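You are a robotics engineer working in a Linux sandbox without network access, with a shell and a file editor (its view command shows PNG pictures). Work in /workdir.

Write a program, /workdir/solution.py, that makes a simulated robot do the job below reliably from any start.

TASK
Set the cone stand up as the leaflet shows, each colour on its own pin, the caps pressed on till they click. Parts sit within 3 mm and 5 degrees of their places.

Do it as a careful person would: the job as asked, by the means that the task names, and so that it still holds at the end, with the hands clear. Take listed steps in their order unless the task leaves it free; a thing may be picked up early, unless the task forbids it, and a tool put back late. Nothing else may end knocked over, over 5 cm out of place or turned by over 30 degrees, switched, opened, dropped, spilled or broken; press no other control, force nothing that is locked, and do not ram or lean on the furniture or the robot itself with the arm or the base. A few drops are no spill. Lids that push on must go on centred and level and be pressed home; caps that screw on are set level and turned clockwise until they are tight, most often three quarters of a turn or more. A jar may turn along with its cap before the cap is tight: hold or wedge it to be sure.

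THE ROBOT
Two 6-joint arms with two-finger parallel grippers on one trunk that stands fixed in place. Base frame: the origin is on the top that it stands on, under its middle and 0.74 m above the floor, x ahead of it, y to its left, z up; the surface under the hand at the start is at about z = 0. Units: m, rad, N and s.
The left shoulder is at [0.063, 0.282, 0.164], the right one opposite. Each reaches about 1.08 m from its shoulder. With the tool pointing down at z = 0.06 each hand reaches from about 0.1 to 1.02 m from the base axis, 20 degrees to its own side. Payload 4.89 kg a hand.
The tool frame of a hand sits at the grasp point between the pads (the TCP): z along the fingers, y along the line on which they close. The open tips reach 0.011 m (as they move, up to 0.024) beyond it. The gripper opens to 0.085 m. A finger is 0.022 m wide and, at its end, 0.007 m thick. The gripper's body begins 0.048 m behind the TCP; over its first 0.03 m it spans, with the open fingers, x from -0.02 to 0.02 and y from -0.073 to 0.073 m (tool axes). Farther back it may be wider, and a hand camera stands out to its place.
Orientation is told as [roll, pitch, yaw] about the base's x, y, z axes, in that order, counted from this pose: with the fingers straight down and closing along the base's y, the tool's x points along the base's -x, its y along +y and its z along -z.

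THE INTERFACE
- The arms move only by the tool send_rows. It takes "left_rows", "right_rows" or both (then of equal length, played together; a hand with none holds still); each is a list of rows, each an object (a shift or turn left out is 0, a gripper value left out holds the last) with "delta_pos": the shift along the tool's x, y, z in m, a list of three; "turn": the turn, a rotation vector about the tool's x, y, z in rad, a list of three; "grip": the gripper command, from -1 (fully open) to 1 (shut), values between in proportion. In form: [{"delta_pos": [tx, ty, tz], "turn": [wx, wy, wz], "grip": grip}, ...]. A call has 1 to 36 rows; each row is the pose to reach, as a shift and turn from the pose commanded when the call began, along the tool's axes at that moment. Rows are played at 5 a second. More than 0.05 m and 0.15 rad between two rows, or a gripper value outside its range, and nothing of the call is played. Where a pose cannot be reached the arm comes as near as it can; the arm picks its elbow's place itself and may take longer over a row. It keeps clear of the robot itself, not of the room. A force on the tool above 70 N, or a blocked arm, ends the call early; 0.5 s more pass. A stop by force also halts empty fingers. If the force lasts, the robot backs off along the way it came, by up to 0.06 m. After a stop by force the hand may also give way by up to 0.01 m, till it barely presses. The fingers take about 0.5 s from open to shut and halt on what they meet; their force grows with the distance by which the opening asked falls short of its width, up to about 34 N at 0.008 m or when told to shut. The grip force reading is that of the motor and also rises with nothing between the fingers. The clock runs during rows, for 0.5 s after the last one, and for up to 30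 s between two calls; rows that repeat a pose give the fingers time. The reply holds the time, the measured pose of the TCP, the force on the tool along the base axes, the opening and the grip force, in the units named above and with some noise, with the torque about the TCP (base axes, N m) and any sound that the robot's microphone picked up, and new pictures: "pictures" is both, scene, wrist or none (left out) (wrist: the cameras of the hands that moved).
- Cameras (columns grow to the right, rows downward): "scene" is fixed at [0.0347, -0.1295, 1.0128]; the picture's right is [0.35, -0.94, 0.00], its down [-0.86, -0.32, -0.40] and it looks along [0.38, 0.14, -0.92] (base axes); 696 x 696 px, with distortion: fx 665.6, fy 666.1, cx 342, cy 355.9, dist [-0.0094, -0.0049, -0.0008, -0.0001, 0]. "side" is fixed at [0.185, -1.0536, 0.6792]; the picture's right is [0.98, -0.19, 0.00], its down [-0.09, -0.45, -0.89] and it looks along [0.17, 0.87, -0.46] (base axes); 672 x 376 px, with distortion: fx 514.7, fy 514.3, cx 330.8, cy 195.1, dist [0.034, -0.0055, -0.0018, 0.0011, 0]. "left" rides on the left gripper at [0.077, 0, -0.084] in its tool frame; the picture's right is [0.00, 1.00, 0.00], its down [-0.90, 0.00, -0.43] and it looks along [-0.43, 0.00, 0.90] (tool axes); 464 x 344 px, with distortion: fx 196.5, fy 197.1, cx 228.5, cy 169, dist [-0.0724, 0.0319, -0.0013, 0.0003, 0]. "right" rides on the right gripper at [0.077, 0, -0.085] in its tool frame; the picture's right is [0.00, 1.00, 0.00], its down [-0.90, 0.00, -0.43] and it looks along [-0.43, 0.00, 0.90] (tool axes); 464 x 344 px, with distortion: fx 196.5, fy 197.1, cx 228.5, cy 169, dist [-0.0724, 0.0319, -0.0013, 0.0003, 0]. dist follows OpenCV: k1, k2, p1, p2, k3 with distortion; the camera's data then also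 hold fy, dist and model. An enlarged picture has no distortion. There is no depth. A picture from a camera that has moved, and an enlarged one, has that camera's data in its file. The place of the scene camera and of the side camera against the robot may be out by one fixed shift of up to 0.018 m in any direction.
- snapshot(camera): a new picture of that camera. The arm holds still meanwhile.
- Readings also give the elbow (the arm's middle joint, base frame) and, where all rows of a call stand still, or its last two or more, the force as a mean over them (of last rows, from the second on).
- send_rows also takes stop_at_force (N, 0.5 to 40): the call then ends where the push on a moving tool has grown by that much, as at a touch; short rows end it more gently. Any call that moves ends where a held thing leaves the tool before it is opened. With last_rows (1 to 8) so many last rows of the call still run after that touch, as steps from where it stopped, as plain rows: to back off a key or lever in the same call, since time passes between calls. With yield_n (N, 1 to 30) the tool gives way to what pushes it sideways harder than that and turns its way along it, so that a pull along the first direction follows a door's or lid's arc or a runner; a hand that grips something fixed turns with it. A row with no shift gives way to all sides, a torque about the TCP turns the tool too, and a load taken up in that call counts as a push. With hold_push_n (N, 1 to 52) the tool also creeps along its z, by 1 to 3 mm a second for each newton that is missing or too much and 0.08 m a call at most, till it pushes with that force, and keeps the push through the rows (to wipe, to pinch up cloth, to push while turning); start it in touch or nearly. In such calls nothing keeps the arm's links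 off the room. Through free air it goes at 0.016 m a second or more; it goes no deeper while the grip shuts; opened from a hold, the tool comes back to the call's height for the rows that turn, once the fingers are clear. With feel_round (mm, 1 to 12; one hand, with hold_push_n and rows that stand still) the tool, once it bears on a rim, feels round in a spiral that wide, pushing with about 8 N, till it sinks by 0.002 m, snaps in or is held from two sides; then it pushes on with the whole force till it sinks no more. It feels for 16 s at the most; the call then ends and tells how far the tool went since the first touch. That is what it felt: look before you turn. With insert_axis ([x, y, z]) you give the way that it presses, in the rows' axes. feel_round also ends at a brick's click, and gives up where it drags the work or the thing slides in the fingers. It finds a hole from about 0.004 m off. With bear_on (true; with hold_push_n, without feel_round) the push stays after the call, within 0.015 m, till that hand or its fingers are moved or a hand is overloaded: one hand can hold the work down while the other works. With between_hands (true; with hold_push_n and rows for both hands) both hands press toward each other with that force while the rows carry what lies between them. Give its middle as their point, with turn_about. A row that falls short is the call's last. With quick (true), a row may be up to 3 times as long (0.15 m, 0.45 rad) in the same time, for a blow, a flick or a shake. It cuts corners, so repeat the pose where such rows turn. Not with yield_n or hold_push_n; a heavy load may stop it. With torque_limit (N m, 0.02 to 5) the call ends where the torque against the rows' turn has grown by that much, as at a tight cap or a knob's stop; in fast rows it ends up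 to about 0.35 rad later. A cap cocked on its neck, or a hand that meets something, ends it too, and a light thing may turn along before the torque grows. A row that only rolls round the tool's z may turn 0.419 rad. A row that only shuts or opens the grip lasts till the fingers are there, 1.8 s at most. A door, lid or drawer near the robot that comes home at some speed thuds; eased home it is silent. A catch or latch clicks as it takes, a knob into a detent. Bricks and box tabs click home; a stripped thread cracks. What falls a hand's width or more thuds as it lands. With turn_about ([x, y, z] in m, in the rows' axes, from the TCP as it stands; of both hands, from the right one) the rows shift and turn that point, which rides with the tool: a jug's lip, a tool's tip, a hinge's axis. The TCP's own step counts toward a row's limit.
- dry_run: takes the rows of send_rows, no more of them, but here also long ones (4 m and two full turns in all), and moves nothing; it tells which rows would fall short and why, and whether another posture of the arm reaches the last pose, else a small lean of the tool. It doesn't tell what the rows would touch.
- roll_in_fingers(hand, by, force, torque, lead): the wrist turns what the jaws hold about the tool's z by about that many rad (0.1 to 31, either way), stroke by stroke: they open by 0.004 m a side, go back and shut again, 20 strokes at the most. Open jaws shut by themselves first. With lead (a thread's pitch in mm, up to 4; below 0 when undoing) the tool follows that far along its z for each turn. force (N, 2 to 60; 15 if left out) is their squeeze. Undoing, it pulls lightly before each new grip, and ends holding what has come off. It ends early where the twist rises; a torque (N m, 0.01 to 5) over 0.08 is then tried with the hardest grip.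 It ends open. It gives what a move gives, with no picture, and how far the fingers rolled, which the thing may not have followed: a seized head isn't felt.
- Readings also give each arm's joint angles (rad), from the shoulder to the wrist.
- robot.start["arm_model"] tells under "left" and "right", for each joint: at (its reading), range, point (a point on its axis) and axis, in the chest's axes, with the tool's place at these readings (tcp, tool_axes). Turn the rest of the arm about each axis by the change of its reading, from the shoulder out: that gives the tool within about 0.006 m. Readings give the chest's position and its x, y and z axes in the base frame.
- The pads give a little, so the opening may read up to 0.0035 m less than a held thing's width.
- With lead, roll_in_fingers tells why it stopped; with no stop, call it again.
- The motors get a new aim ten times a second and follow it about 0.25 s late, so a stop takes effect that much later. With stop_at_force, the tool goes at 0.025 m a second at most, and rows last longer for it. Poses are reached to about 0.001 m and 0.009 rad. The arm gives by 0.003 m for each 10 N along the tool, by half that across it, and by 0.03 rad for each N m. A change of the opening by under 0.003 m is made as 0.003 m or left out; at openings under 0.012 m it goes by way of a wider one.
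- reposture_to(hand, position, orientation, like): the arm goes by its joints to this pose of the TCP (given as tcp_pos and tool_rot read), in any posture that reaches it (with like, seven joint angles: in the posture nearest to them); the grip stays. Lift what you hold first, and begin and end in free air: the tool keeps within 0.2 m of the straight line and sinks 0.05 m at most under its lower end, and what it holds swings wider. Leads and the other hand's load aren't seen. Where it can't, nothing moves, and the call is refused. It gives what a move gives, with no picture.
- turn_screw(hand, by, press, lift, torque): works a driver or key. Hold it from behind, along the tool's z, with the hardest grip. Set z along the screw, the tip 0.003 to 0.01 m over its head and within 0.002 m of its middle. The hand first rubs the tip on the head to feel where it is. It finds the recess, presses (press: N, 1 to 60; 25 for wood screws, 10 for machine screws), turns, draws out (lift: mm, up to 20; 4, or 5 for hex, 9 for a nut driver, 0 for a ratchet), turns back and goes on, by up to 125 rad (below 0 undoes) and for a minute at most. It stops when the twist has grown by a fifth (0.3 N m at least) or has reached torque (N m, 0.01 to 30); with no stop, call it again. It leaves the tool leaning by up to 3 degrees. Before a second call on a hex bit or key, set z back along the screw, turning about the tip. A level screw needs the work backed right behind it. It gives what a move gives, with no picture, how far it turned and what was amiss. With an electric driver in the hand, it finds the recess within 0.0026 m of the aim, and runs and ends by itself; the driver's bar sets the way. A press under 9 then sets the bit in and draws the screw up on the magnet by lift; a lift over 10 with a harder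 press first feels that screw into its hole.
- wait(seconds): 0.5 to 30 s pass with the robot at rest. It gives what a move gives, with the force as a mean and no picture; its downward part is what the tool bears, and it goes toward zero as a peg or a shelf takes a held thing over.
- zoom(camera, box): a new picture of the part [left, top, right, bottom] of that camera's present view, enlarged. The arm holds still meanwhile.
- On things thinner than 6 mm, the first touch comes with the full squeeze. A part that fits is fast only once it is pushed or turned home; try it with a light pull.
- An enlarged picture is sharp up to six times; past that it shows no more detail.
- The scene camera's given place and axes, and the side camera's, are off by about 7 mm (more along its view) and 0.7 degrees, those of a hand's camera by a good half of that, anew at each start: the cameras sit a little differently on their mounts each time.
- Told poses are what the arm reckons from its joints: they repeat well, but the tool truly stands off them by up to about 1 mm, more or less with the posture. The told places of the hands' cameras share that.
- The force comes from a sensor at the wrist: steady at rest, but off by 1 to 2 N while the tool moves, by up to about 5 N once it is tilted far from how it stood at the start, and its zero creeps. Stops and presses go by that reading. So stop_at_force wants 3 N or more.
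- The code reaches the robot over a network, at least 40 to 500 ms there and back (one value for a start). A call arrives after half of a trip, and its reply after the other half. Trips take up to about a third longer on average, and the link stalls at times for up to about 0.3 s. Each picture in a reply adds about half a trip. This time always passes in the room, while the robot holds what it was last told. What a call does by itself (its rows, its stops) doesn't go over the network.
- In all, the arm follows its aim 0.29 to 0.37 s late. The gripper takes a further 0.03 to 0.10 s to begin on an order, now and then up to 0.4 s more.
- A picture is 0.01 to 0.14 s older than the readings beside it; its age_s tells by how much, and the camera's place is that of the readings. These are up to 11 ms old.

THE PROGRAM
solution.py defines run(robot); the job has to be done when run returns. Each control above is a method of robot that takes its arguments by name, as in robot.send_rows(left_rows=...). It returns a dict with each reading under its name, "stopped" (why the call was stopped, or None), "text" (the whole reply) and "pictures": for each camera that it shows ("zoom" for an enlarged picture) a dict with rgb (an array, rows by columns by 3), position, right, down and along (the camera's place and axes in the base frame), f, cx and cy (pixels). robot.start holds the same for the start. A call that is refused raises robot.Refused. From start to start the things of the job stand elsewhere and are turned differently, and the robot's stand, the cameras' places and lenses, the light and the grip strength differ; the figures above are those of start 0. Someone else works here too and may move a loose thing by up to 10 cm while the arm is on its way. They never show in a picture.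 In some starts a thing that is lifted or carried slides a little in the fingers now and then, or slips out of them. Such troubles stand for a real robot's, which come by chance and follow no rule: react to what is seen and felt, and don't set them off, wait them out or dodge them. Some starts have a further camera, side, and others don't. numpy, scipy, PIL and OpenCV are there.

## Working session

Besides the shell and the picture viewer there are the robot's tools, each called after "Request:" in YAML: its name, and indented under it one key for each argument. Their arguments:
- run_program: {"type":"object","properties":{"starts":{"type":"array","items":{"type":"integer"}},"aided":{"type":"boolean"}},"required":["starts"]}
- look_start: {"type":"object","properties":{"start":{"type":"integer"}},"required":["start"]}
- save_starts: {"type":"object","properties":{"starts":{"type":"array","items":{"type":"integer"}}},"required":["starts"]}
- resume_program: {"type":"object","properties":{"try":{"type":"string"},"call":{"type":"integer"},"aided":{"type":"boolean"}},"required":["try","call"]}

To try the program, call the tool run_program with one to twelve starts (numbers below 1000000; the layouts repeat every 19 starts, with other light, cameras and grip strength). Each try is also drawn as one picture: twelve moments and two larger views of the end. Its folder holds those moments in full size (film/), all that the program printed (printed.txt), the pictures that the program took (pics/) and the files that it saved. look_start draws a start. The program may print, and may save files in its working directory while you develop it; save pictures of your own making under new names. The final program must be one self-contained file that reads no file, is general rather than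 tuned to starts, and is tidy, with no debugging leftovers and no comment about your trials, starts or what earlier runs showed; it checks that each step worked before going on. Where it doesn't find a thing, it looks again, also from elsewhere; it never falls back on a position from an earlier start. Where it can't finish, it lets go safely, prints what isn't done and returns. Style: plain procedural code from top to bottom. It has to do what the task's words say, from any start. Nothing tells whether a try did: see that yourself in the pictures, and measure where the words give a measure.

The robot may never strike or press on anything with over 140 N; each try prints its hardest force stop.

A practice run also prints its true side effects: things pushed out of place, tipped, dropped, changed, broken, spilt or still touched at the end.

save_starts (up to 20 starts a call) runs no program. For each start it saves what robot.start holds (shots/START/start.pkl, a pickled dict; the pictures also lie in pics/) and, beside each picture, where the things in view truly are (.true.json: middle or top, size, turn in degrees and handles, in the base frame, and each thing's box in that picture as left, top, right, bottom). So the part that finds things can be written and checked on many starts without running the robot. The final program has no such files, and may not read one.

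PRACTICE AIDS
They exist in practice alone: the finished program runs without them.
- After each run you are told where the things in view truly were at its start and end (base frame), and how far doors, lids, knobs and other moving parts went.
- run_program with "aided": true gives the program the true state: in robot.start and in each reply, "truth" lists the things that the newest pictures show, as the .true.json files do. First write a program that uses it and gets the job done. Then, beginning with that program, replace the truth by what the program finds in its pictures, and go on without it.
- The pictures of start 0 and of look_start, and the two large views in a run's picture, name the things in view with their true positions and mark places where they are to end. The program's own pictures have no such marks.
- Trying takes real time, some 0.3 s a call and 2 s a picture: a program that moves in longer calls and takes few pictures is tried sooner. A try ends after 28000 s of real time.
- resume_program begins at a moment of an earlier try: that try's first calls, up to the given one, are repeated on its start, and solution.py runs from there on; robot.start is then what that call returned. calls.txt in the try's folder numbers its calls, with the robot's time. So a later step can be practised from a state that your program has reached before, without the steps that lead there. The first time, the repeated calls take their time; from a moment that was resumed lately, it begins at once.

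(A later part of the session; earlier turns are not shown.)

```bash
cd /workdir && cat src/40_arm* src/45_motion*
```

```text
# ---------------------------------------------------------------- the arms and the room they need

SHOULDER_HEIGHT, SHOULDER_OFFSET, WRIST_OFFSET = 0.164, 0.138, 0.134
UPPER_ARM, FOREARM, WRIST_LINK, HAND_LENGTH = 0.425, 0.392, 0.100, 0.242
JOINT_RANGES = np.array([(-2.9, 2.9), (-1.6, 1.9), (0.35, 2.75), (-1.05, 4.65), (0.3, 2.84), (-2.95, 2.95)])
FULLY_OPEN = 0.085

# An arm's spheres run from its foot to its load; these are the indices at which its sections begin.
SHOULDER, ELBOW, WRIST, HAND, LOAD = 3, 16, 35, 39, 69
BLOCKED = 1000.0


def tool(job, hand):
    state = job["state"]
    rotation = Rotation.from_euler("xyz", state[f"{hand}_tool_rot"]).as_matrix()
    return pose(state[f"{hand}_tcp_pos"], rotation @ TOOL_DOWN)


def opening_of(job, hand):
    return float(np.clip(job["state"][f"{hand}_gripper_width"], 0, FULLY_OPEN))


def finger_tip(opening):
    """How far the tips reach beyond the TCP."""
    return 0.024 - 0.057 + np.sqrt(0.057 ** 2 - (opening / 2 - 0.006) ** 2)


def gripper_model(opening):
    """What the hand's own camera sees of the gripper."""
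    half, tip = 500 * opening, 1000 * finger_tip(opening)
    model = [box((-19, -44, -72), (19, 44, -57))]
    for side in (-1, 1):
        model += [box((-11, side * half, tip - 39), (11, side * (half + 8), tip)),
                  box((-8, side * half, tip - 39), (8, side * (half + 14), tip - 5)),
                  box((-15, side * (half - 1), -72), (15, side * 76, tip - 37)),
                  box((-19, side * (half / 2 - 1), -72), (19, side * (half + 10), tip - 58))]
    return model


def hand_spheres(opening, load=None, grip=None):
    """Rows of x, y, z and radius in the tool's frame; the first twelve are the finger pads."""
    half, tip = 500 * opening, 1000 * finger_tip(opening)
    spheres = [(x, side * (half + y), tip - z, radius) for side in (-1, 1) for x in (-6, 6)
               for y, z, radius in ((4, 4, 5.5), (6.5, 14, 7.5), (6.5, 28, 7.5))]
    for side in (-1, 1):
        near = np.array([0, side * (half + 23), tip - 51])
        far = np.array([0, side * 57, -68 - 20 * (opening / FULLY_OPEN) ** 2])
        spheres += [(*(near + share * (far - near)), 14) for share in (0, 0.5, 1)]
        spheres += [(0, side * (half + 8), tip - 45, 14), (0, side * 22, -72, 23)]
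    spheres += [(0, 0, -68, 22), (-42, 0, -95, 22), (-42, 0, -108, 22), (81, 0, -99, 20), (55, 0, -114, 10)]
    spheres += [(0, 0, -z, 44) for z in (122, 150, 180)]
    spheres = np.array(spheres, float) / 1000
    if load is not None:
        carried = np.array(LOAD_SPHERES[load["kind"]], float) / 1000
        spheres = np.vstack([spheres, np.c_[place(grip, carried[:, :3]), carried[:, 3]]])
    return spheres


def level_axes(azimuth):
    ahead = np.c_[np.cos(azimuth), np.sin(azimuth), 0 * azimuth]
    return ahead, np.cross(UP, ahead)


def joints_for(job, hand, tools):
    """Joint angles, elbow up, for tool poses; NaN out of reach."""
    tools = np.asarray(tools).reshape(-1, 4, 4)
    along, across = tools[:, :3, 2], tools[:, :3, 0]
    out = tools[:, :3, 3] - HAND_LENGTH * along - job["feet"][hand] - SHOULDER_HEIGHT * UP
    with np.errstate(invalid="ignore"):
        azimuth = np.arctan2(out[:, 1], out[:, 0]) + SIDE[hand] * np.arcsin(WRIST_OFFSET / np.hypot(*out.T[:2]))
        ahead, left = level_axes(azimuth)
        link = unit(np.cross(along, left))
        forward, upward = np.sum((out - WRIST_LINK * link) * ahead, axis=1), (out - WRIST_LINK * link)[:, 2]
        bend = np.arccos((forward ** 2 + upward ** 2 - UPPER_ARM ** 2 - FOREARM ** 2) / (2 * UPPER_ARM * FOREARM))
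    lift = np.arctan2(forward, upward) - np.arctan2(FOREARM * np.sin(bend), UPPER_ARM + FOREARM * np.cos(bend))
    pitch = np.arctan2(-link[:, 2], np.sum(link * ahead, axis=1))
    roll = np.arctan2(np.sum(np.cross(-link, across) * along, axis=1), -np.sum(link * across, axis=1))
    return np.c_[azimuth, lift, bend, lift + bend - pitch, np.arccos(np.sum(along * left, axis=1).clip(-1, 1)), roll]


def arm_chain(job, hand, joints):
    """For rows of joint angles: the tool poses, and centres and radii of spheres from foot to wrist."""
    azimuth, lift, bend, nod, swivel, roll = np.atleast_2d(joints).T[:, :, None]
    ahead, left = level_axes(azimuth[:, 0])
    inward = -SIDE[hand] * left
    link = np.cos(lift + bend - nod) * ahead - np.sin(lift + bend - nod) * UP
    along = np.cos(swivel) * left + np.sin(swivel) * np.cross(left, link)
    across = -np.cos(roll) * link - np.sin(roll) * np.cross(along, link)
    shoulder = job["feet"][hand] + SHOULDER_HEIGHT * UP + 0 * ahead
    elbow = shoulder + UPPER_ARM * (np.sin(lift) * ahead + np.cos(lift) * UP)
    cuff = elbow + FOREARM * (np.sin(lift + bend) * ahead + np.cos(lift + bend) * UP)
    wrist = cuff + WRIST_OFFSET * inward + WRIST_LINK * link
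    tools = np.tile(np.eye(4), (len(wrist), 1, 1))
    tools[:, :3] = np.stack([across, np.cross(along, across), along, wrist + HAND_LENGTH * along], axis=-1)

    stretches = [(shoulder - 0.134 * UP, shoulder, 3, 0.075),
                 (shoulder + 0.07 * inward, shoulder + 0.16 * inward, 4, 0.064),
                 (shoulder + SHOULDER_OFFSET * inward, elbow + SHOULDER_OFFSET * inward, 9, 0.056),
                 (elbow + 0.16 * inward, elbow, 5, 0.066), (elbow, cuff, 10, 0.048),
                 (cuff - 0.005 * inward, cuff + WRIST_OFFSET * inward, 4, 0.05),
                 (wrist - 0.115 * link, wrist - 0.05 * link, 2, 0.052),
                 (wrist - 0.015 * along, wrist + 0.03 * along, 2, 0.052)]
    centres = [first + share * (last - first) for first, last, count, _ in stretches
               for share in np.linspace(0, 1, count)]
    radii = [radius for _, _, count, radius in stretches for _ in range(count)]
    return tools, np.stack(centres, axis=1), np.array(radii)


def arm_spheres(job, hand, joints, own=None):
    """Centres and radii of the spheres round an arm; own, if given, are those of its hand and load."""
    if own is None:
        load = load_of(job, hand)
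        own = hand_spheres(opening_of(job, hand), load, load and load["grip"])
    tools, centres, radii = arm_chain(job, hand, joints)
    in_room = np.einsum("nij,kj->nki", tools[:, :3, :3], own[:, :3]) + tools[:, None, :3, 3]
    return np.nan_to_num(np.concatenate([centres, in_room], axis=1), nan=-9.0), np.r_[radii, own[:, 3]]


def standing_spheres(job, hand):
    centres, radii = arm_spheres(job, hand, joints_for(job, hand, tool(job, hand)))
    return centres[0], radii


def sphere_gaps(centres, radii, other_centres, other_radii):
    """For each posture, the least gap between two sets of spheres."""
    squares = (np.sum(centres ** 2, axis=-1)[..., None] + np.sum(other_centres ** 2, axis=-1)[..., None, :]
               - 2 * centres @ np.swapaxes(other_centres, -1, -2))
    return (np.sqrt(squares.clip(0)) - radii[:, None] - other_radii).min(axis=(1, 2))


def model_gaps(model, at, centres, radii):
    """For each posture, the least gap between its spheres and a model."""
    local = place(inverse(at), centres)
    corners = corners_of(model)
    gaps = np.linalg.norm(local - local.clip(corners.min(axis=0), corners.max(axis=0)), axis=-1)
    near = gaps - radii < 0.04
    gaps[near] = np.maximum(distance_to(model, local[near]), np.where(gaps[near] > 0, gaps[near], -1))
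    return (gaps - radii).min(axis=1)


def room_gaps(job, joints, centres, radii, without=(), landing=None):
    """For each posture, the gaps to the table, the walls, the robot's fixed parts and every thing.

    When landing, on "table" or "stand", the pads may come close to the table and the load may touch that.
    """
    in_range = np.all((joints > JOINT_RANGES[:, 0]) & (joints < JOINT_RANGES[:, 1]), axis=1)
    heights = centres[..., 2] - radii
    heights[:, :SHOULDER] = 1
    if landing:
        heights[:, HAND:HAND + 12] = heights[:, LOAD:] = 1
    moving, sizes = centres[:, SHOULDER:], radii[SHOULDER:]
    gaps = [np.where(in_range, 1.0, -1.0), heights.min(axis=1),
            (job["walls"] - moving[..., :2] - sizes[:, None]).min(axis=(1, 2)),
            model_gaps(POST, pose(), moving, sizes),
            sphere_gaps(centres[:, WRIST:], radii[WRIST:], centres[:, :ELBOW], radii[:ELBOW]),
            (job["clutter"].query(moving, distance_upper_bound=0.15)[0] - sizes).min(axis=1).clip(0.003, 1)]
    for part in known(job, without):
        if not part["hand"]:
            end = LOAD if landing == "stand" and (part is job["base"] or part["seat"]) else None
            gaps.append(model_gaps(part["model"], part["pose"], centres[:, SHOULDER:end], radii[SHOULDER:end]))
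    return np.stack(gaps, axis=1)


def risk(gaps):
    """A cost for each posture that rises as its gaps close, and is very high where one is shut."""
    return np.exp(-gaps.clip(0) / 0.012).sum(axis=-1) + BLOCKED * (gaps.min(axis=-1) < 0.001)


def parkings(job, hand):
    """Postures in which an arm can wait, its hand held high."""
    outward = (0.0, 0.3, -0.3, -0.6, 0.7, 1.1, 1.6, 2.1)
    joints = np.array([(SIDE[hand] * azimuth, lift, bend, lift + bend, np.pi / 2, 0)
                       for lift, bend in ((-0.3, 1.6), (-0.65, 1.6)) for azimuth in outward])
    return joints[room_gaps(job, joints, *arm_spheres(job, hand, joints)).min(axis=1) > 0.005]


def prospects(job, hand, columns, own=None, without=(), landing=None):
    """For each run of tool poses, its risk with the other arm parked as well as it can be."""
    count = len(columns)
    joints = joints_for(job, hand, columns)
    centres, radii = arm_spheres(job, hand, joints, own)
    gaps = room_gaps(job, joints, centres, radii, without, landing)
    costs = risk(gaps.reshape(count, -1, gaps.shape[1]).min(axis=1))
    steps = np.abs(np.diff(joints.reshape(count, -1, 6), axis=1)).max(axis=(1, 2), initial=0)
    costs += BLOCKED * (steps > 1) + 0.02 * np.nan_to_num(np.abs(joints[:, 5])).reshape(count, -1).max(axis=1)
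    open_runs = np.flatnonzero(costs < BLOCKED)
    if len(open_runs):
        centres = centres.reshape(count, -1, *centres.shape[1:])[open_runs][:, [0, -1]].reshape(-1, *centres.shape[1:])
        others, sizes = arm_spheres(job, OTHER[hand], parkings(job, OTHER[hand]))
        apart = [sphere_gaps(centres, radii, other, sizes).reshape(-1, 2).min(axis=1) for other in others]
        costs[open_runs] += risk(np.max(apart, axis=0, initial=0)[:, None] - 0.01)
    return costs


# ---------------------------------------------------------------- moving

def send(job, **rows):
    """Has the robot play rows, and takes in its reply."""
    try:
        job["state"] = job["robot"].send_rows(**rows)
    except job["robot"].Refused as refusal:
        raise Setback(f"a move was refused: {refusal}") from refusal
    job["sounds"].append(str(job["state"].get("heard", "")))
    for part in job["parts"]:
        if part["hand"]:
            part["pose"] = tool(job, part["hand"]) @ part["grip"]


def rows_to(job, hand, tools):
    """Rows through a run of poses; their turns go on smoothly past half a revolution."""
    rows, spin = [], np.zeros(3)
    for step in inverse(tool(job, hand)) @ np.asarray(tools):
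        short = turn_vector(step[:3, :3])
        spin = min(short, short - 2 * np.pi * unit(short), key=lambda vector: np.linalg.norm(vector - spin))
        rows.append({"delta_pos": step[:3, 3].tolist(), "turn": spin.tolist()})
    return {f"{hand}_rows": rows}


def check_load(job, hand):
    load = load_of(job, hand)
    if load and opening_of(job, hand) < load["width"] - 0.008:
        lose(load)
        raise Setback(f"the {name_of(load)} slipped out of the {hand} hand")


def play(job, hand, tools, **options):
    """Runs the tool through poses; tells whether a touch or a block stopped it."""
    most = 36 if options else 24
    for first in range(0, len(tools), most):
        send(job, **rows_to(job, hand, tools[first:first + most]), **options)
        check_load(job, hand)
        if job["state"]["stopped"]:
            return True
    return False


def line(start, end, step=0.03):
    distance, angle = gap(start, end)
    count = int(max(distance / step, angle / 0.1)) + 1
    return [between(start, end, (index + 1) / count) for index in range(count)]


def glide(job, hand, target):
    """A straight move through free air."""
    if play(job, hand, line(tool(job, hand), target)) or gap(tool(job, hand), target)[0] > 0.008:
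        raise Setback(f"the {hand} arm was held up")


def rise(job, hand, height):
    glide(job, hand, shifted(tool(job, hand), height * UP))


def feel_down(job, hand, depth, step, force):
    """Lowers the tool in small steps and tells whether it met that force; it is left unstrained."""
    if depth <= 0:
        return False
    start = tool(job, hand)
    if play(job, hand, line(start, shifted(start, -depth * UP), step), stop_at_force=force):
        return True
    strain = tool(job, hand)[2, 3] - (start[2, 3] - depth)
    if strain > 0.002:
        play(job, hand, [shifted(tool(job, hand), strain * UP)])
    return False


def settle(job, hand, target, point=(0, 0, 0), tolerance=0.0003):
    """Goes to a pose close by, then shifts until a point of the tool's frame is where it belongs."""
    glide(job, hand, target)
    for _ in range(4):
        miss = place(target, point) - place(tool(job, hand), point)
        if np.linalg.norm(miss) < tolerance:
            break
        glide(job, hand, shifted(tool(job, hand), miss))


def set_opening(job, hand, opening):
    grip = float(np.clip(1 - 2 * opening / FULLY_OPEN, -1, 1))
    send(job, **{f"{hand}_rows": [{"grip": grip}]})


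def in_reach(job, hand, tools):
    """Asks the robot whether it could follow a run of poses."""
    chosen = np.unique(np.linspace(len(tools) - 1, 0, 30).astype(int))
    try:
        return "fall short" not in job["robot"].dry_run(**rows_to(job, hand, [tools[index] for index in chosen]))["text"]
    except job["robot"].Refused:
        return False


def swing(job, hand, first, last):
    """Evenly spaced postures from one to another, close enough to be played as rows."""
    joints = np.linspace(first, last, 20)
    tools = arm_chain(job, hand, joints)[0]
    shifts = np.linalg.norm(np.diff(tools[:, :3, 3], axis=0), axis=1)
    turns = np.linalg.norm(np.diff(tools[:, :3, :3], axis=0), axis=(1, 2)) / np.sqrt(2)
    count = int(max(19 * shifts.max() / 0.04, 19 * turns.max() / 0.12, np.abs(last - first).max() / 0.12)) + 1
    return np.linspace(first, last, count + 1)[1:]


def route_cost(job, hand, legs):
    """The length of a route, weighed by its risk and by how low it sweeps over the table."""
    joints = np.vstack([joints_for(job, hand, tool(job, hand))] + legs)
    joints = np.vstack([np.linspace(first, last, 2, endpoint=False) for first, last in zip(joints, joints[1:])])
    steps = np.abs(np.diff(joints, axis=0, append=joints[-1:])).max(axis=1)
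    if not steps.max() < 0.5:
        return np.inf
    centres, radii = arm_spheres(job, hand, joints)
    gaps = np.c_[room_gaps(job, joints, centres, radii),
                 sphere_gaps(centres, radii, *standing_spheres(job, OTHER[hand])) - 0.01]
    gaps = gaps + (0.0015 - gaps[0]).clip(0)
    lowest = (centres[:, HAND:, 2] - radii[HAND:]).min(axis=1)
    sweep = np.linalg.norm(np.diff(centres[:, HAND:, :2], axis=0, append=centres[-1:, HAND:, :2]), axis=-1).max(axis=1)
    hazard = risk(gaps)
    return steps @ (1 + 25 * hazard) + BLOCKED * (hazard.max() >= BLOCKED) + 400 * sweep @ (0.17 - lowest).clip(0)


def routes(job, hand, goal, vias):
    """Ways to a goal: straight up, swinging across by one of some postures, and straight down."""
    start = tool(job, hand)
    rises = {tuple(round(max(0.0, height - end[2, 3]), 3) for end in (start, goal))
             for height in (0, 0.22, 0.3, 0.38, 0.46, 0.56)}
    for (up, down), via in itertools.product(sorted(rises), vias):
        climb = joints_for(job, hand, line(start, shifted(start, up * UP)))
        drop = joints_for(job, hand, [shifted(goal, down * UP)] + line(shifted(goal, down * UP), goal))
        stops = np.vstack([climb[-1], *via, drop[0]])
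        if np.isfinite(stops).all():
            across = [swing(job, hand, first, last) for first, last in zip(stops, stops[1:])]
            yield ([climb] if up else []) + across + ([drop[1:]] if down else [])


def travel(job, hand, goal, onward=()):
    """Takes the tool to a goal by a clear route, if it can go on from there through some more poses."""
    middle = joints_for(job, hand, [tool(job, hand), goal]).mean(axis=0)
    way_back = job["trail"][hand][::-3]
    rated = []
    for vias in ([()], [[parking] for parking in parkings(job, hand)[:4]],
                 [way_back[:count] for count in range(2, len(way_back) + 1, 2)],
                 [[middle + job["random"].normal(0, 0.45, 6)] for _ in range(25)]):
        rated += [(route_cost(job, hand, legs), legs) for legs in routes(job, hand, goal, vias)]
        rated.sort(key=lambda entry: entry[0])
        if rated and rated[0][0] < 25:
            break
    for cost, legs in rated[:4]:
        postures, legs = np.vstack(legs), [arm_chain(job, hand, leg)[0] for leg in legs]
        if cost < BLOCKED and in_reach(job, hand, [*np.vstack(legs), *onward]):
            job["trail"][hand] = postures
            for leg in legs:
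                if play(job, hand, leg) or gap(tool(job, hand), leg[-1])[0] > 0.015:
                    raise Setback(f"the {hand} arm was held up")
            return True
    return False


def make_room(job, hand, tools):
    """Parks the other arm clear of where a hand is to work."""
    other = OTHER[hand]
    postures = parkings(job, other)
    working = arm_spheres(job, hand, joints_for(job, hand, [tools[0], tools[-1]]))
    centres, radii = arm_spheres(job, other, postures)
    apart = np.array([sphere_gaps(*working, parked, radii).min() for parked in centres])
    away = np.abs(postures - joints_for(job, other, tool(job, other))).max(axis=1)
    merit = apart.clip(None, 0.09) - 0.01 * away - 0.005 * np.abs(postures[:, 0])
    merit -= 0.05 * risk(room_gaps(job, postures, centres, radii))
    for index in np.argsort(-merit)[:4]:
        if apart[index] > 0.01 and (away[index] < 0.05 or travel(job, other, arm_chain(job, other, postures[index])[0][0])):
            return True
    return False


def park(job, hand):
    """Takes a hand up and away from the work; tells whether there was a way."""
    return any(travel(job, hand, goal) for goal in arm_chain(job, hand, parkings(job, hand)[:4])[0])


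def go_to(job, hand, tools):
    """Brings a hand to the first of a run of poses; tells whether there was a way."""
    if make_room(job, hand, tools) and travel(job, hand, tools[0], tools[1:]):
        return True
    return park(job, hand) and make_room(job, hand, tools) and travel(job, hand, tools[0], tools[1:])
```

```bash
cd /workdir && cat src/70_handling* src/80_run*
```

```text
# ---------------------------------------------------------------- taking and fitting parts

def back_out(job, hand, part, top, reason):
    """Gives up a pick; the part is to be looked for anew."""
    glide(job, hand, pose((*tool(job, hand)[:2, 3], top), tool(job, hand)[:3, :3]))
    if part["pose"] is not None:
        lose(part)
    raise Setback(reason)


def drag(job, part):
    """Pulls a part that the fingers cannot get round into the open, pressing on it with their tips."""
    for _, hand, run in drag_plans(job, part)[:8]:
        set_opening(job, hand, 0)
        if go_to(job, hand, run):
            break
    else:
        raise Setback(f"no hand can get at the {name_of(part)}")
    feel_down(job, hand, 0.1, 0.005, 5)
    if feel_down(job, hand, tool(job, hand)[2, 3] - run[-1, 2, 3] + 0.012, 0.001, 4):
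        here = tool(job, hand)
        way = line(here, shifted(here, run[-1, :3, 3] - run[-3, :3, 3]), 0.003)
        play(job, hand, [here] * 4 + way, hold_push_n=5, insert_axis=(-here[2, :3]).tolist())
    lose(part)
    rise(job, hand, 0.12)


def pick(job, part, seat):
    """Takes a part from where it lies; one that the fingers do not get hold of is dragged elsewhere."""
    part["attempts"] += 1
    for plan in pick_plans(job, part, seat)[:8] if part["attempts"] % 5 else ():
        set_opening(job, plan["hand"], plan["width"] + PICK_ROOM)
        if go_to(job, plan["hand"], plan["run"]):
            break
    else:
        return drag(job, part)
    hand, width, top = plan["hand"], plan["width"], plan["run"][0, 2, 3]
    if refresh(job, [photograph(job, hand)]):
        raise Setback("something has been moved")
    part["pose"] = part["pose"] @ plan["turn"]
    grasp = inverse(part["pose"]) @ plan["run"][-1]
    for height, reach in ((0.045, 0.006), (0.0, 0.003)):
        if not measure(job, part, [portrait(job, hand, part, 0.02)], ON_TABLE, reach, 12):
            back_out(job, hand, part, top, f"the {name_of(part)} is not where it was")
        target = shifted(part["pose"] @ grasp, height * UP)
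        settle(job, hand, pose((*target[:2, 3], tool(job, hand)[2, 3]), target[:3, :3]), tolerance=0.001)
        if feel_down(job, hand, tool(job, hand)[2, 3] - target[2, 3], 0.005, 6):
            back_out(job, hand, part, top, f"the fingers met something on their way to the {name_of(part)}")
    set_opening(job, hand, 0)
    if abs(opening_of(job, hand) - width) > 0.006:
        set_opening(job, hand, width + PICK_ROOM)
        back_out(job, hand, part, top, f"the fingers missed the {name_of(part)}")
    part.update(hand=hand, width=opening_of(job, hand), grip=inverse(tool(job, hand)) @ part["pose"],
                direct=plan["direct"], bound_for=seat, attempts=0)
    job["base_confirmed"] = False
    rise(job, hand, top - tool(job, hand)[2, 3])


def align(job, part, goal, height):
    """Holds a part at a height over its goal."""
    settle(job, part["hand"], goal @ pose(height * UP) @ inverse(part["grip"]), part["grip"][:3, 3], 0.0002)


def height_over(part, goal):
    return place(inverse(goal), part["pose"][:3, 3])[2]


def lower(job, part, goal, height, step, force):
    """Lowers a held part to a height over its goal; tells whether it met that force on the way."""
    return feel_down(job, part["hand"], height_over(part, goal) - height, step, force)


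def let_go(job, part, room):
    hand = part["hand"]
    set_opening(job, hand, part["width"] + room)
    part["hand"] = None


def set_down(job, part):
    """Puts a held part on a free spot of the table, the way that it is best taken up again."""
    def outlook(option):
        plans = pick_plans(job, dict(part, pose=option[1], hand=None), part["bound_for"])
        return option[0] + (plans[0]["cost"] if plans else 50)

    hand = part["hand"]
    for _, goal, run in sorted(table_options(job, part, hand, part["grip"], part["width"])[:20], key=outlook)[:6]:
        if go_to(job, hand, run):
            break
    else:
        raise Setback(f"there is no place to set the {name_of(part)} down")
    if not feel_down(job, hand, 0.06, 0.003, 4):
        feel_down(job, hand, 0.028, 0.0008, 4)
    let_go(job, part, TABLE_ROOM)
    lose(part)
    rise(job, hand, 0.08)


def check_base(job, hand, close_ups=()):
    """Measures the base with a hand's camera; failing that, a free hand looks for it, once for each grip."""
    base, before = job["base"], job["base"]["pose"]
    freedom = np.diag([0.003, 0.003, 0.001, 0.002, 0.002, 0.02])
    if not measure(job, base, [portrait(job, hand, base), *close_ups], freedom, tries=12) and not job["base_confirmed"]:
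        relocate_base(job)
        job["base_confirmed"] = gap(before, base["pose"])[0] < 0.003
        raise Setback("the base had to be looked for")


def measure_seat(job, part, seat):
    """Measures the pin, socket or mast that a held part hangs over, and gives the part's place on it."""
    hand, here = part["hand"], tool(job, part["hand"])
    mouth = place(seat_pose(job, seat), TRAVELS[part["kind"]] * UP)
    if part["kind"] != "guide":
        check_base(job, hand, [photograph(job, hand, mouth, 0.03)])
        return seat_pose(job, seat)
    pictures = []
    for side in (-0.03, 0.03):
        glide(job, hand, here @ pose((0, side, 0)))
        pictures.append(photograph(job, hand, mouth, 0.025))
    glide(job, hand, here)
    mast = next(other for other in job["parts"] if other["kind"] == "mast")
    if not measure(job, mast, pictures, np.diag([0.002, 0.002, 0.001, 0.005, 0.005, 0.02]), tries=12, enough=0.88):
        relocate_base(job)
        lose(mast)
        raise Setback("the mast is not where it was")
    top = place(mast["pose"], (0, 0, 0.25))
    return flat_pose(*top[:2], heading(mast["pose"][:3, 0]), top[2] - TRAVELS["guide"])


def thread(job, part, goal):
    """Feeds a held part onto its pin or into its socket, trying beside the aim where it meets the rim."""
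    hand, mouth = part["hand"], TRAVELS[part["kind"]]
    inside = mouth - (0.018 if part["kind"] == "mast" else 0.003)
    sideways = unit(tool(job, hand)[:3, 1] * (1, 1, 0))
    for along, across in ((0, 0), (0, 0), (1, 0), (-1, 0), (0, 0.8), (0, -0.8), (2, 0), (-2, 0)):
        aim = shifted(goal, (along * np.cross(sideways, UP) + across * sideways) / 1000)
        measure_load(job, part)
        for height, step in ((mouth + 0.004, 0.0015), (inside - 0.003, 0.0007)):
            align(job, part, aim, height_over(part, goal))
            if lower(job, part, goal, height, step, 5):
                break
        if height_over(part, goal) < inside:
            return
        if part["kind"] == "mast":
            sight = part["pose"][:3, 3] - eye_of(job, hand)
            swing_tip(job, part, part["pose"][:3, 3] + sight * (mouth - height_over(part, goal)) / sight[2])
        rise(job, hand, max(0.004, mouth + 0.008 - height_over(part, goal)))
    rise(job, hand, HOVER)
    part["direct"] = False
    raise Setback(f"the {name_of(part)} does not go in")


def clicked(job):
    return any("snap" in sound or "click" in sound for sound in job["sounds"])


def review(job, hand, part):
    """Looks at where a part that was let go has come to rest."""
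    if not measure(job, part, [portrait(job, hand, part)], np.diag([0.001, 0.001, 0.002, 0.015, 0.015, 0.03]), tries=12):
        lose(part)


def insert(job, part, seat):
    """Brings a held part over its seat, lowers it home and lets go."""
    hand, kind = part["hand"], part["kind"]
    for _, symmetry, run in seat_options(job, part, hand, part["grip"], part["width"], seat)[:4]:
        if go_to(job, hand, run):
            break
    else:
        part["direct"] = False
        raise Setback(f"the {name_of(part)} cannot be brought to its place in this grip")
    before = part["grip"]
    measure_load(job, part)
    if gap(before, part["grip"])[0] > 0.006 or gap(before, part["grip"])[1] > 0.08:
        raise Setback(f"the {name_of(part)} has slid in the fingers")
    if kind == "mast":
        check_base(job, hand)
    align(job, part, seat_pose(job, seat) @ symmetry, TRAVELS[kind] + HOVER)
    goal = measure_seat(job, part, seat) @ symmetry
    thread(job, part, goal)
    job["sounds"].clear()
    if not lower(job, part, goal, 0.006, 0.003, 8):
        lower(job, part, goal, -0.009, 0.0008, 30 if kind == "cap" else 5)
    part["pressed"] = clicked(job)
    let_go(job, part, SEAT_ROOM)
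    part["pose"] = seat_pose(job, seat)
    glide(job, hand, retreat_from(kind, tool(job, hand)))
    review(job, hand, part)
    check_base(job, hand)


def press(job, part, seat):
    """Pushes a cap that sits on its pin home with the tips of shut fingers."""
    top = place(seat_pose(job, seat), (0, 0, 2 * MIDDLES["cap"][2] + finger_tip(0)))
    runs = np.array([column(pose(top + 0.006 * UP, tool_rotation(yaw)), 0.045) for yaw in TWELVE_WAYS])
    ways = [(cost, hand, run) for hand in HANDS if not load_of(job, hand)
            for cost, run in zip(prospects(job, hand, runs, hand_spheres(0), [part]), runs)]
    for cost, hand, run in sorted(ways, key=lambda way: way[0])[:4]:
        set_opening(job, hand, 0)
        if cost < BLOCKED and go_to(job, hand, run):
            break
    else:
        raise Setback("no hand can get at the cap to press it")
    review(job, hand, part)
    if part["pose"] is not None:
        settle(job, hand, pose((*middle_of(part)[:2], top[2] + 0.015), run[0, :3, :3]))
        job["sounds"].clear()
        feel_down(job, hand, 0.022, 0.001, 4)
        part["pressed"] = feel_down(job, hand, 0.024, 0.0008, 30) or clicked(job)
        rise(job, hand, 0.06)
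        review(job, hand, part)


def offset_from(job, part, seat):
    """A part's pose in a seat's frame, in the turn of the part that comes closest."""
    offsets = inverse(seat_pose(job, seat)) @ part["pose"] @ np.array(symmetries(part["kind"]))
    return max(offsets, key=np.trace)


def sits_at(job, part, seat, across, height, tilt):
    """Whether a part is at a seat, to within distances across and along its axis, and an angle."""
    offset = offset_from(job, part, seat)
    angle = gap(offset, pose())[1] if part["kind"] in ("mast", "guide") else angle_between(offset[:3, 2], UP)
    return np.linalg.norm(offset[:2, 3]) < across and abs(offset[2, 3]) < height and angle < tilt


def is_home(job, part, seat):
    """Whether a part sits at its seat as closely as the job asks; a cap has to be pressed on too."""
    if part["kind"] == "cap":
        return part["pressed"] and sits_at(job, part, seat, 0.003, 0.0025, 0.15)
    return sits_at(job, part, seat, 0.004, 0.005, 0.08)


def advance(job, seat):
    """Takes one step toward filling a seat, chosen from what is known by now."""
    loose = [part for part in job["parts"][2:] if not part["seat"]]
    fitting = [part for part in loose if (part["kind"], part["colour"]) == (seat["kind"], seat["colour"])]
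    found = [part for part in fitting if part["pose"] is not None]
    missing = [part for part in loose if part["pose"] is None and not part["sought"]]
    if missing or not found:
        part = (missing or fitting)[0]
        return relocate(job, part, [seat_pose(job, seat)] * (part["kind"] == seat["kind"]))
    part = min(found, key=lambda part: (not part["hand"], not sits_at(job, part, seat, 0.02, 0.15, 0.5),
                                        part["pose"][2, 2] > 0.9))
    held = next((other for other in loose if other["hand"]), None)
    if part is not held and is_home(job, part, seat):
        part.update(pose=seat_pose(job, seat) @ offset_from(job, part, seat), seat=seat)
    elif part is held and part["direct"]:
        measure_load(job, part)
        insert(job, part, seat)
    elif held:
        set_down(job, held)
    elif part["kind"] == "cap" and sits_at(job, part, seat, 0.003, 0.009, 0.2):
        press(job, part, seat)
    else:
        pick(job, part, seat)


# ---------------------------------------------------------------- the job

MOST_STEPS = 30


def leaflet_steps():
    """The seats to be filled, in the leaflet's order."""
    seats = [("holder", "black", pin) for pin in PINS]
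    seats += [("cone", colour, pin) for colour, pin in zip(CONE_ORDER, PINS)]
    seats += [("cap", "orange", pin) for pin in PINS]
    seats += [("mast", "pale", SOCKET), ("guide", "pale", SOCKET)]
    return [{"kind": kind, "colour": colour, "spot": np.array(spot) / 1000, "steps": 0}
            for kind, colour, spot in seats]


def new_job(robot, seats):
    parts = [new_part("base", "pale"), new_part("leaflet", "pale")]
    parts += [new_part(seat["kind"], seat["colour"]) for seat in sorted(seats, key=lambda seat: seat["kind"] != "cone")]
    return {"robot": robot, "state": robot.start, "parts": parts, "base": parts[0], "base_confirmed": False,
            "lenses": robot.start["pictures"], "camera_fix": {hand: pose() for hand in HANDS},
            "wood": {hand: USUAL_WOOD for hand in HANDS}, "random": np.random.default_rng(0), "sounds": [],
            "feet": {hand: np.array(robot.start["arm_model"][hand]["point"][0]) for hand in HANDS},
            "trail": {hand: [] for hand in HANDS}, "walls": np.array([0.9, 0.8]), "clutter": cKDTree([-9 * UP])}


def stand_clear(job):
    """Sets down what is still held and takes both hands away."""
    for hand in HANDS:
        try:
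            if load_of(job, hand):
                set_down(job, load_of(job, hand))
            park(job, hand)
        except Setback as setback:
            print(setback)


def open_seats(job, seats):
    return [seat for seat in seats if not any(part["seat"] is seat for part in job["parts"])]


def assemble(job, seats):
    """Fills the seats in their order; a step that goes wrong is followed by one that makes up for it."""
    told = None
    while open_seats(job, seats):
        seat = open_seats(job, seats)[0]
        if seat["steps"] >= MOST_STEPS:
            raise Setback(f"the {name_of(seat)} could not be fitted")
        try:
            advance(job, seat)
        except Setback as setback:
            if str(setback) != told:
                told = str(setback)
                print(f"{told}; trying again")
        seat["steps"] += 1


def run(robot):
    seats = leaflet_steps()
    job = new_job(robot, seats)
    try:
        survey(job)
        assemble(job, seats)
    except Setback as setback:
        print(f"Stopping: {setback}")
    stand_clear(job)
    undone = [name_of(seat) for seat in open_seats(job, seats)]
    print("Not done: " + ", ".join(undone) if undone else "The cone stand is set up.")
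```

Request:
run_program:
  starts: [76,77,78,79,80,81,82,83]

```text
start 76: the program ran to its end; ended at 821 s after 599 calls; force stops 0; side effects: none; picture: runs/026_start76/film.png
truly, at the start (base frame, m): stand base middle [0.353, 0.01, 0.073], turned -90.0 degrees; cone holder middle [0.092, 0.195, 0.021], turned -113.0 degrees; red thread cone middle [0.517, -0.029, 0.057], turned -141.0 degrees; cone holder middle [0.316, 0.291, 0.021], turned -27.0 degrees; teal thread cone middle [0.111, -0.031, 0.057], turned -62.0 degrees; cone holder middle [0.438, 0.181, 0.021], turned -85.0 degrees; yellow thread cone middle [0.266, -0.274, 0.057], turned 65.0 degrees; square mast middle [0.214, -0.033, 0.006], turned 68.0 degrees; thread guide middle [0.419, 0.393, 0.022], turned 66.0 degrees; cone cap middle [0.493, 0.046, 0.007], turned -91.0 degrees; cone cap middle [0.487, -0.18, 0.007], turned 73.0 degrees; cone cap middle [0.42, -0.164, 0.007], turned -101.0 degrees; leaflet middle [0.585, 0.31, 0.133], turned -90.0 degrees; press spindle middle [0.348, -0.5, 0.069], turned -90.0 degrees
truly, at the end (base frame, m): stand base middle [0.353, 0.01, 0.073], turned -90.0 degrees; cone holder middle [0.335, -0.072, 0.039], turned -143.0 degrees; red thread cone middle [0.335, 0.09, 0.079], turned -95.0 degrees; cone holder middle [0.335, 0.092, 0.039], turned -6.0 degrees; teal thread cone middle [0.335, 0.01, 0.079], turned 39.0 degrees; cone holder middle [0.335, 0.01, 0.039], turned -163.0 degrees; yellow thread cone middle [0.334, -0.073, 0.079], turned 168.0 degrees; square mast middle [0.397, 0.009, 0.143], turned -91.0 degrees; thread guide middle [0.397, 0.009, 0.265], turned -90.0 degrees; cone cap middle [0.335, 0.01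, 0.142], turned -32.0 degrees; cone cap middle [0.335, -0.072, 0.142], turned 161.0 degrees; cone cap middle [0.335, 0.092, 0.142], turned 67.0 degrees; leaflet middle [0.585, 0.31, 0.133], turned -90.0 degrees; press spindle middle [0.348, -0.5, 0.069], turned -90.0 degrees
The cone stand is set up.

start 77: the program ran to its end; ended at 1151 s after 637 calls; force stops 0; side effects: none; picture: runs/026_start77/film.png
truly, at the start (base frame, m): stand base middle [0.363, 0.001, 0.073], turned -91.0 degrees; cone holder middle [0.385, 0.209, 0.021], turned -57.0 degrees; red thread cone middle [0.552, -0.124, 0.057], turned 151.0 degrees; cone holder middle [0.181, 0.211, 0.021], turned -105.0 degrees; teal thread cone middle [0.104, 0.022, 0.057], turned -175.0 degrees; cone holder middle [0.48, 0.002, 0.021], turned -166.0 degrees; yellow thread cone middle [0.238, -0.227, 0.057], turned -135.0 degrees; square mast middle [0.231, -0.014, 0.006], turned 69.0 degrees; thread guide middle [0.376, 0.395, 0.022], turned -107.0 degrees; cone cap middle [0.028, -0.236, 0.007], turned 105.0 degrees; cone cap middle [0.127, 0.131, 0.007], turned -166.0 degrees; cone cap middle [0.344, -0.409, 0.007], turned -19.0 degrees; leaflet middle [0.585, 0.31, 0.133], turned -90.0 degrees; press spindle middle [0.348, -0.5, 0.069], turned -90.0 degrees; press frame middle [0.358, -0.66, 0.073], turned -90.0 degrees; punch die middle [0.238, -0.455, 0.015], turned -90.0 degrees
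truly, at the end (base frame, m): stand base middle [0.363, 0.001, 0.073], turned -91.0 degrees; cone holder middle [0.346, 0.002, 0.039], turned 169.0 degrees; red thread cone middle [0.345, 0.083, 0.079], turned -173.0 degrees; cone holder middle [0.346, 0.084, 0.039], turned -85.0 degrees; teal thread cone middle [0.345, 0.001, 0.079], turned 81.0 degrees; cone holder middle [0.345, -0.081, 0.039], turned 102.0 degrees; yellow thread cone middle [0.344, -0.082, 0.079], turned -45.0 degrees; square mast middle [0.407, 0.0, 0.143], turned -91.0 degrees; thread guide middle [0.407, 0.0, 0.265], turned 91.0 degrees; cone cap middle [0.345, 0.001, 0.142], turned 58.0 degrees; cone cap middle [0.346, 0.083, 0.142], turned -116.0 degrees; cone cap middle [0.344, -0.081, 0.142], turned 113.0 degrees; leaflet middle [0.585, 0.31, 0.133], turned -90.0 degrees; press spindle middle [0.348, -0.5, 0.069], turned -90.0 degrees
the holder is not where it was; trying again
The cone stand is set up.

start 78: the program ran to its end; ended at 939 s after 626 calls; force stops 0; side effects: none; picture: runs/026_start78/film.png
truly, at the start (base frame, m): stand base middle [0.362, 0.012, 0.073], turned -81.0 degrees; cone holder middle [0.291, 0.341, 0.021], turned -123.0 degrees; red thread cone middle [0.401, -0.195, 0.057], turned -157.0 degrees; cone holder middle [0.383, 0.312, 0.021], turned -5.0 degrees; teal thread cone middle [0.605, -0.217, 0.057], turned 8.0 degrees; cone holder middle [0.173, 0.09, 0.021], turned 163.0 degrees; yellow thread cone middle [0.526, -0.071, 0.057], turned -43.0 degrees; square mast middle [0.248, 0.045, 0.006], turned 56.0 degrees; thread guide middle [0.471, 0.257, 0.022], turned -95.0 degrees; cone cap middle [0.207, -0.239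, 0.007], turned 65.0 degrees; cone cap middle [0.303, -0.378, 0.007], turned -26.0 degrees; cone cap middle [0.465, -0.289, 0.007], turned 91.0 degrees; leaflet middle [0.615, 0.268, 0.133], turned -88.0 degrees; press spindle middle [0.398, -0.5, 0.069], turned -90.0 degrees
truly, at the end (base frame, m): stand base middle [0.362, 0.012, 0.073], turned -81.0 degrees; cone holder middle [0.331, 0.09, 0.039], turned -25.0 degrees; red thread cone middle [0.331, 0.091, 0.079], turned -159.0 degrees; cone holder middle [0.357, -0.072, 0.039], turned 59.0 degrees; teal thread cone middle [0.344, 0.009, 0.079], turned 125.0 degrees; yellow thread cone middle [0.356, -0.071, 0.079], turned -117.0 degrees; square mast middle [0.405, 0.019, 0.143], turned -81.0 degrees; thread guide middle [0.405, 0.019, 0.265], turned 98.0 degrees; cone cap middle [0.344, 0.009, 0.142], turned 97.0 degrees; cone cap middle [0.331, 0.09, 0.142], turned -147.0 degrees; cone cap middle [0.357, -0.072, 0.142], turned 87.0 degrees; press spindle middle [0.398, -0.5, 0.069], turned -90.0 degrees; leaflet middle [0.615, 0.268, 0.133], turned -88.0 degrees; punch die middle [0.288, -0.455, 0.015], turned -90.0 degrees
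the holder is not where it was; trying again
The cone stand is set up.

start 79: the program ran to its end; ended at 880 s after 638 calls; force stops 0; side effects: none; picture: runs/026_start79/film.png
truly, at the start (base frame, m): stand base middle [0.403, -0.04, 0.073], turned -90.0 degrees; cone holder middle [0.181, -0.019, 0.021], turned 162.0 degrees; red thread cone middle [0.551, -0.141, 0.057], turned 13.0 degrees; cone holder middle [0.335, 0.189, 0.021], turned 64.0 degrees; teal thread cone middle [0.164, 0.11, 0.057], turned -157.0 degrees; cone holder middle [0.585, -0.039, 0.021], turned -155.0 degrees; yellow thread cone middle [0.329, -0.375, 0.057], turned 51.0 degrees; square mast middle [0.249, 0.055, 0.006], turned 60.0 degrees; thread guide middle [0.301, 0.306, 0.022], turned 26.0 degrees; cone cap middle [0.421, -0.358, 0.007], turned 105.0 degrees; cone cap middle [0.117, -0.216, 0.007], turned 79.0 degrees; cone cap middle [0.301, -0.199, 0.007], turned 22.0 degrees; press spindle middle [0.398, -0.55, 0.069], turned -90.0 degrees; leaflet middle [0.598, 0.238, 0.133], turned -87.0 degrees; press frame middle [0.408, -0.71, 0.073], turned -90.0 degrees; cup die middle [0.288, -0.58, 0.01], turned -90.0 degrees
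truly, at the end (base frame, m): stand base middle [0.403, -0.04, 0.073], turned -90.0 degrees; cone holder middle [0.385, -0.04, 0.039], turned -142.0 degrees; red thread cone middle [0.385, 0.043, 0.079], turned -55.0 degrees; cone holder middle [0.385, 0.042, 0.039], turned 0.0 degrees; teal thread cone middle [0.385, -0.041, 0.079], turned 177.0 degrees; cone holder middle [0.385, -0.121, 0.039], turned -101.0 degrees; yellow thread cone middle [0.384, -0.12, 0.079], turned 12.0 degrees; square mast middle [0.447, -0.04, 0.143], turned -90.0 degrees; thread guide middle [0.447, -0.04, 0.265], turned 90.0 degrees; cone cap middle [0.385, -0.122, 0.142], turned 103.0 degrees; cone cap middle [0.385, 0.042, 0.142], turned -64.0 degrees; cone cap middle [0.385, -0.04, 0.142], turned -100.0 degrees; leaflet middle [0.598, 0.238, 0.133], turned -87.0 degrees
the holder is not where it was; trying again
The cone stand is set up.

start 80: the program ran to its end; ended at 854 s after 592 calls; force stops 0; side effects: none; picture: runs/026_start80/film.png
truly, at the start (base frame, m): stand base middle [0.353, 0.06, 0.073], turned -90.0 degrees; cone holder middle [0.168, 0.313, 0.021], turned -170.0 degrees; red thread cone middle [0.13, -0.241, 0.057], turned -11.0 degrees; cone holder middle [0.108, -0.034, 0.021], turned -92.0 degrees; teal thread cone middle [0.328, -0.318, 0.057], turned -172.0 degrees; cone holder middle [0.554, 0.046, 0.021], turned 63.0 degrees; yellow thread cone middle [0.406, -0.178, 0.057], turned 143.0 degrees; square mast middle [0.198, 0.138, 0.006], turned 50.0 degrees; thread guide middle [0.342, 0.25, 0.022], turned 19.0 degrees; cone cap middle [0.219, -0.094, 0.007], turned -133.0 degrees; cone cap middle [0.323, -0.171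, 0.007], turned 46.0 degrees; cone cap middle [0.482, 0.003, 0.007], turned -22.0 degrees; press spindle middle [0.348, -0.45, 0.069], turned -90.0 degrees; leaflet middle [0.585, 0.36, 0.133], turned -90.0 degrees; punch die middle [0.238, -0.405, 0.015], turned -90.0 degrees; press frame middle [0.358, -0.61, 0.073], turned -90.0 degrees
truly, at the end (base frame, m): stand base middle [0.353, 0.06, 0.073], turned -90.0 degrees; cone holder middle [0.335, 0.142, 0.039], turned -62.0 degrees; red thread cone middle [0.335, 0.141, 0.079], turned -124.0 degrees; cone holder middle [0.335, 0.06, 0.039], turned 98.0 degrees; teal thread cone middle [0.335, 0.059, 0.079], turned -93.0 degrees; cone holder middle [0.335, -0.022, 0.039], turned 38.0 degrees; yellow thread cone middle [0.336, -0.021, 0.079], turned 103.0 degrees; square mast middle [0.397, 0.06, 0.143], turned -90.0 degrees; thread guide middle [0.397, 0.06, 0.265], turned -90.0 degrees; cone cap middle [0.335, -0.022, 0.142], turned 82.0 degrees; cone cap middle [0.335, 0.142, 0.142], turned 127.0 degrees; cone cap middle [0.335, 0.06, 0.142], turned -114.0 degrees; leaflet middle [0.585, 0.36, 0.133], turned -90.0 degrees; press spindle middle [0.348, -0.45, 0.069], turned -90.0 degrees
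The cone stand is set up.

start 81: the program ran to its end; ended at 909 s after 601 calls; force stops 0; side effects: none; picture: runs/026_start81/film.png
truly, at the start (base frame, m): stand base middle [0.454, -0.078, 0.073], turned 9.0 degrees; cone holder middle [0.34, 0.12, 0.021], turned 173.0 degrees; red thread cone middle [0.472, -0.384, 0.057], turned -18.0 degrees; cone holder middle [0.377, 0.233, 0.021], turned -12.0 degrees; teal thread cone middle [0.14, -0.205, 0.057], turned 134.0 degrees; cone holder middle [0.248, 0.225, 0.021], turned 66.0 degrees; yellow thread cone middle [0.281, -0.265, 0.057], turned -115.0 degrees; square mast middle [0.223, 0.032, 0.006], turned 39.0 degrees; thread guide middle [0.473, 0.139, 0.022], turned -85.0 degrees; cone cap middle [0.377, -0.237, 0.007], turned -81.0 degrees; cone cap middle [0.448, -0.232, 0.007], turned -109.0 degrees; cone cap middle [0.567, -0.231, 0.007], turned -60.0 degrees; leaflet middle [0.614, 0.311, 0.133], turned -91.0 degrees; press spindle middle [0.398, -0.55, 0.069], turned -90.0 degrees
truly, at the end (base frame, m): stand base middle [0.454, -0.078, 0.073], turned 9.0 degrees; cone holder middle [0.456, -0.096, 0.039], turned -141.0 degrees; red thread cone middle [0.377, -0.107, 0.079], turned -5.0 degrees; cone holder middle [0.376, -0.108, 0.039], turned 70.0 degrees; teal thread cone middle [0.455, -0.096, 0.079], turned -30.0 degrees; cone holder middle [0.537, -0.083, 0.039], turned 85.0 degrees; yellow thread cone middle [0.537, -0.084, 0.079], turned -40.0 degrees; square mast middle [0.448, -0.034, 0.143], turned -81.0 degrees; thread guide middle [0.448, -0.034, 0.265], turned -171.0 degrees; cone cap middle [0.538, -0.083, 0.142], turned -27.0 degrees;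 cone cap middle [0.457, -0.095, 0.142], turned -139.0 degrees; cone cap middle [0.376, -0.108, 0.142], turned -71.0 degrees; leaflet middle [0.614, 0.311, 0.133], turned -91.0 degrees
The cone stand is set up.

start 82: the program ran to its end; ended at 1016 s after 612 calls; force stops 0; side effects: none; picture: runs/026_start82/film.png
truly, at the start (base frame, m): stand base middle [0.317, 0.009, 0.073], turned -177.0 degrees; cone holder middle [0.057, 0.128, 0.021], turned 4.0 degrees; red thread cone middle [0.265, -0.257, 0.057], turned 161.0 degrees; cone holder middle [0.222, 0.355, 0.021], turned -136.0 degrees; teal thread cone middle [0.462, -0.135, 0.057], turned -76.0 degrees; cone holder middle [0.215, 0.145, 0.021], turned -130.0 degrees; yellow thread cone middle [0.072, -0.095, 0.057], turned -169.0 degrees; square mast middle [0.143, 0.138, 0.006], turned 54.0 degrees; thread guide middle [0.349, 0.256, 0.022], turned -100.0 degrees; cone cap middle [0.169, -0.151, 0.007], turned -17.0 degrees; cone cap middle [0.109, -0.291, 0.007], turned 3.0 degrees; cone cap middle [0.171, -0.276, 0.007], turned 19.0 degrees; leaflet middle [0.518, 0.396, 0.133], turned -93.0 degrees
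truly, at the end (base frame, m): stand base middle [0.317, 0.009, 0.073], turned -177.0 degrees; cone holder middle [0.398, 0.031, 0.039], turned -48.0 degrees; red thread cone middle [0.399, 0.03, 0.079], turned 76.0 degrees; cone holder middle [0.235, 0.023, 0.039], turned 74.0 degrees; teal thread cone middle [0.315, 0.027, 0.079], turned -71.0 degrees; cone holder middle [0.316, 0.027, 0.039], turned -81.0 degrees; yellow thread cone middle [0.233, 0.022, 0.079], turned 112.0 degrees; square mast middle [0.32, -0.034, 0.143], turned 3.0 degrees; thread guide middle [0.319, -0.034, 0.265], turned -177.0 degrees; cone cap middle [0.398, 0.032, 0.142], turned 5.0 degrees; cone cap middle [0.234, 0.023, 0.142], turned 130.0 degrees; cone cap middle [0.316, 0.027, 0.142], turned 157.0 degrees; leaflet middle [0.518, 0.396, 0.133], turned -93.0 degrees; press spindle middle [0.298, -0.45, 0.069], turned -90.0 degrees
the mast is not where it was; trying again
The cone stand is set up.

start 83: the program ran to its end; ended at 3092 s after 1821 calls; force stops 0; side effects: none; picture: runs/026_start83/film.png
truly, at the start (base frame, m): stand base middle [0.4, -0.045, 0.073], turned -104.0 degrees; cone holder middle [0.237, 0.25, 0.021], turned 102.0 degrees; red thread cone middle [0.452, -0.33, 0.057], turned -8.0 degrees; cone holder middle [0.39, 0.259, 0.021], turned 152.0 degrees; teal thread cone middle [0.119, -0.221, 0.057], turned 96.0 degrees; cone holder middle [0.141, -0.016, 0.021], turned -80.0 degrees; yellow thread cone middle [0.489, -0.238, 0.057], turned 168.0 degrees; square mast middle [0.246, -0.029, 0.006], turned 61.0 degrees; thread guide middle [0.478, 0.215, 0.022], turned -90.0 degrees; cone cap middle [0.45, -0.419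, 0.007], turned 20.0 degrees; cone cap middle [0.609, -0.101, 0.007], turned 180.0 degrees; cone cap middle [0.267, -0.259, 0.007], turned 69.0 degrees; leaflet middle [0.613, 0.319, 0.133], turned -89.0 degrees; punch die middle [0.288, -0.505, 0.015], turned -90.0 degrees; press spindle middle [0.398, -0.55, 0.069], turned -90.0 degrees; cup die middle [0.288, -0.58, 0.01], turned -90.0 degrees
truly, at the end (base frame, m): stand base middle [0.4, -0.045, 0.073], turned -104.0 degrees; cone holder middle [0.383, -0.04, 0.039], turned 73.0 degrees; red thread cone middle [0.402, 0.039, 0.079], turned 164.0 degrees; cone holder middle [0.402, 0.038, 0.039], turned -147.0 degrees; teal thread cone middle [0.383, -0.042, 0.079], turned -168.0 degrees; cone holder middle [0.363, -0.12, 0.039], turned 157.0 degrees; yellow thread cone middle [0.363, -0.12, 0.079], turned 136.0 degrees; square mast middle [0.443, -0.056, 0.143], turned -104.0 degrees; thread guide middle [0.443, -0.056, 0.265], turned -104.0 degrees; cone cap middle [0.383, -0.041, 0.142], turned 128.0 degrees; cone cap middle [0.403, 0.039, 0.142], turned 130.0 degrees; cone cap middle [0.363, -0.121, 0.142], turned 104.0 degrees; leaflet middle [0.613, 0.319, 0.133], turned -89.0 degrees
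the holder is not where it was; trying again
the yellow cone cannot be made out in the fingers; trying again
the left arm was held up; trying again
something has been moved; trying again
the cap does not go in; trying again
something has been moved; trying again
the cap is not where it was; trying again
the guide does not go in; trying again
the mast is not where it was; trying again
the base had to be looked for; trying again
the mast does not go in; trying again
the mast is not where it was; trying again
The cone stand is set up.
```

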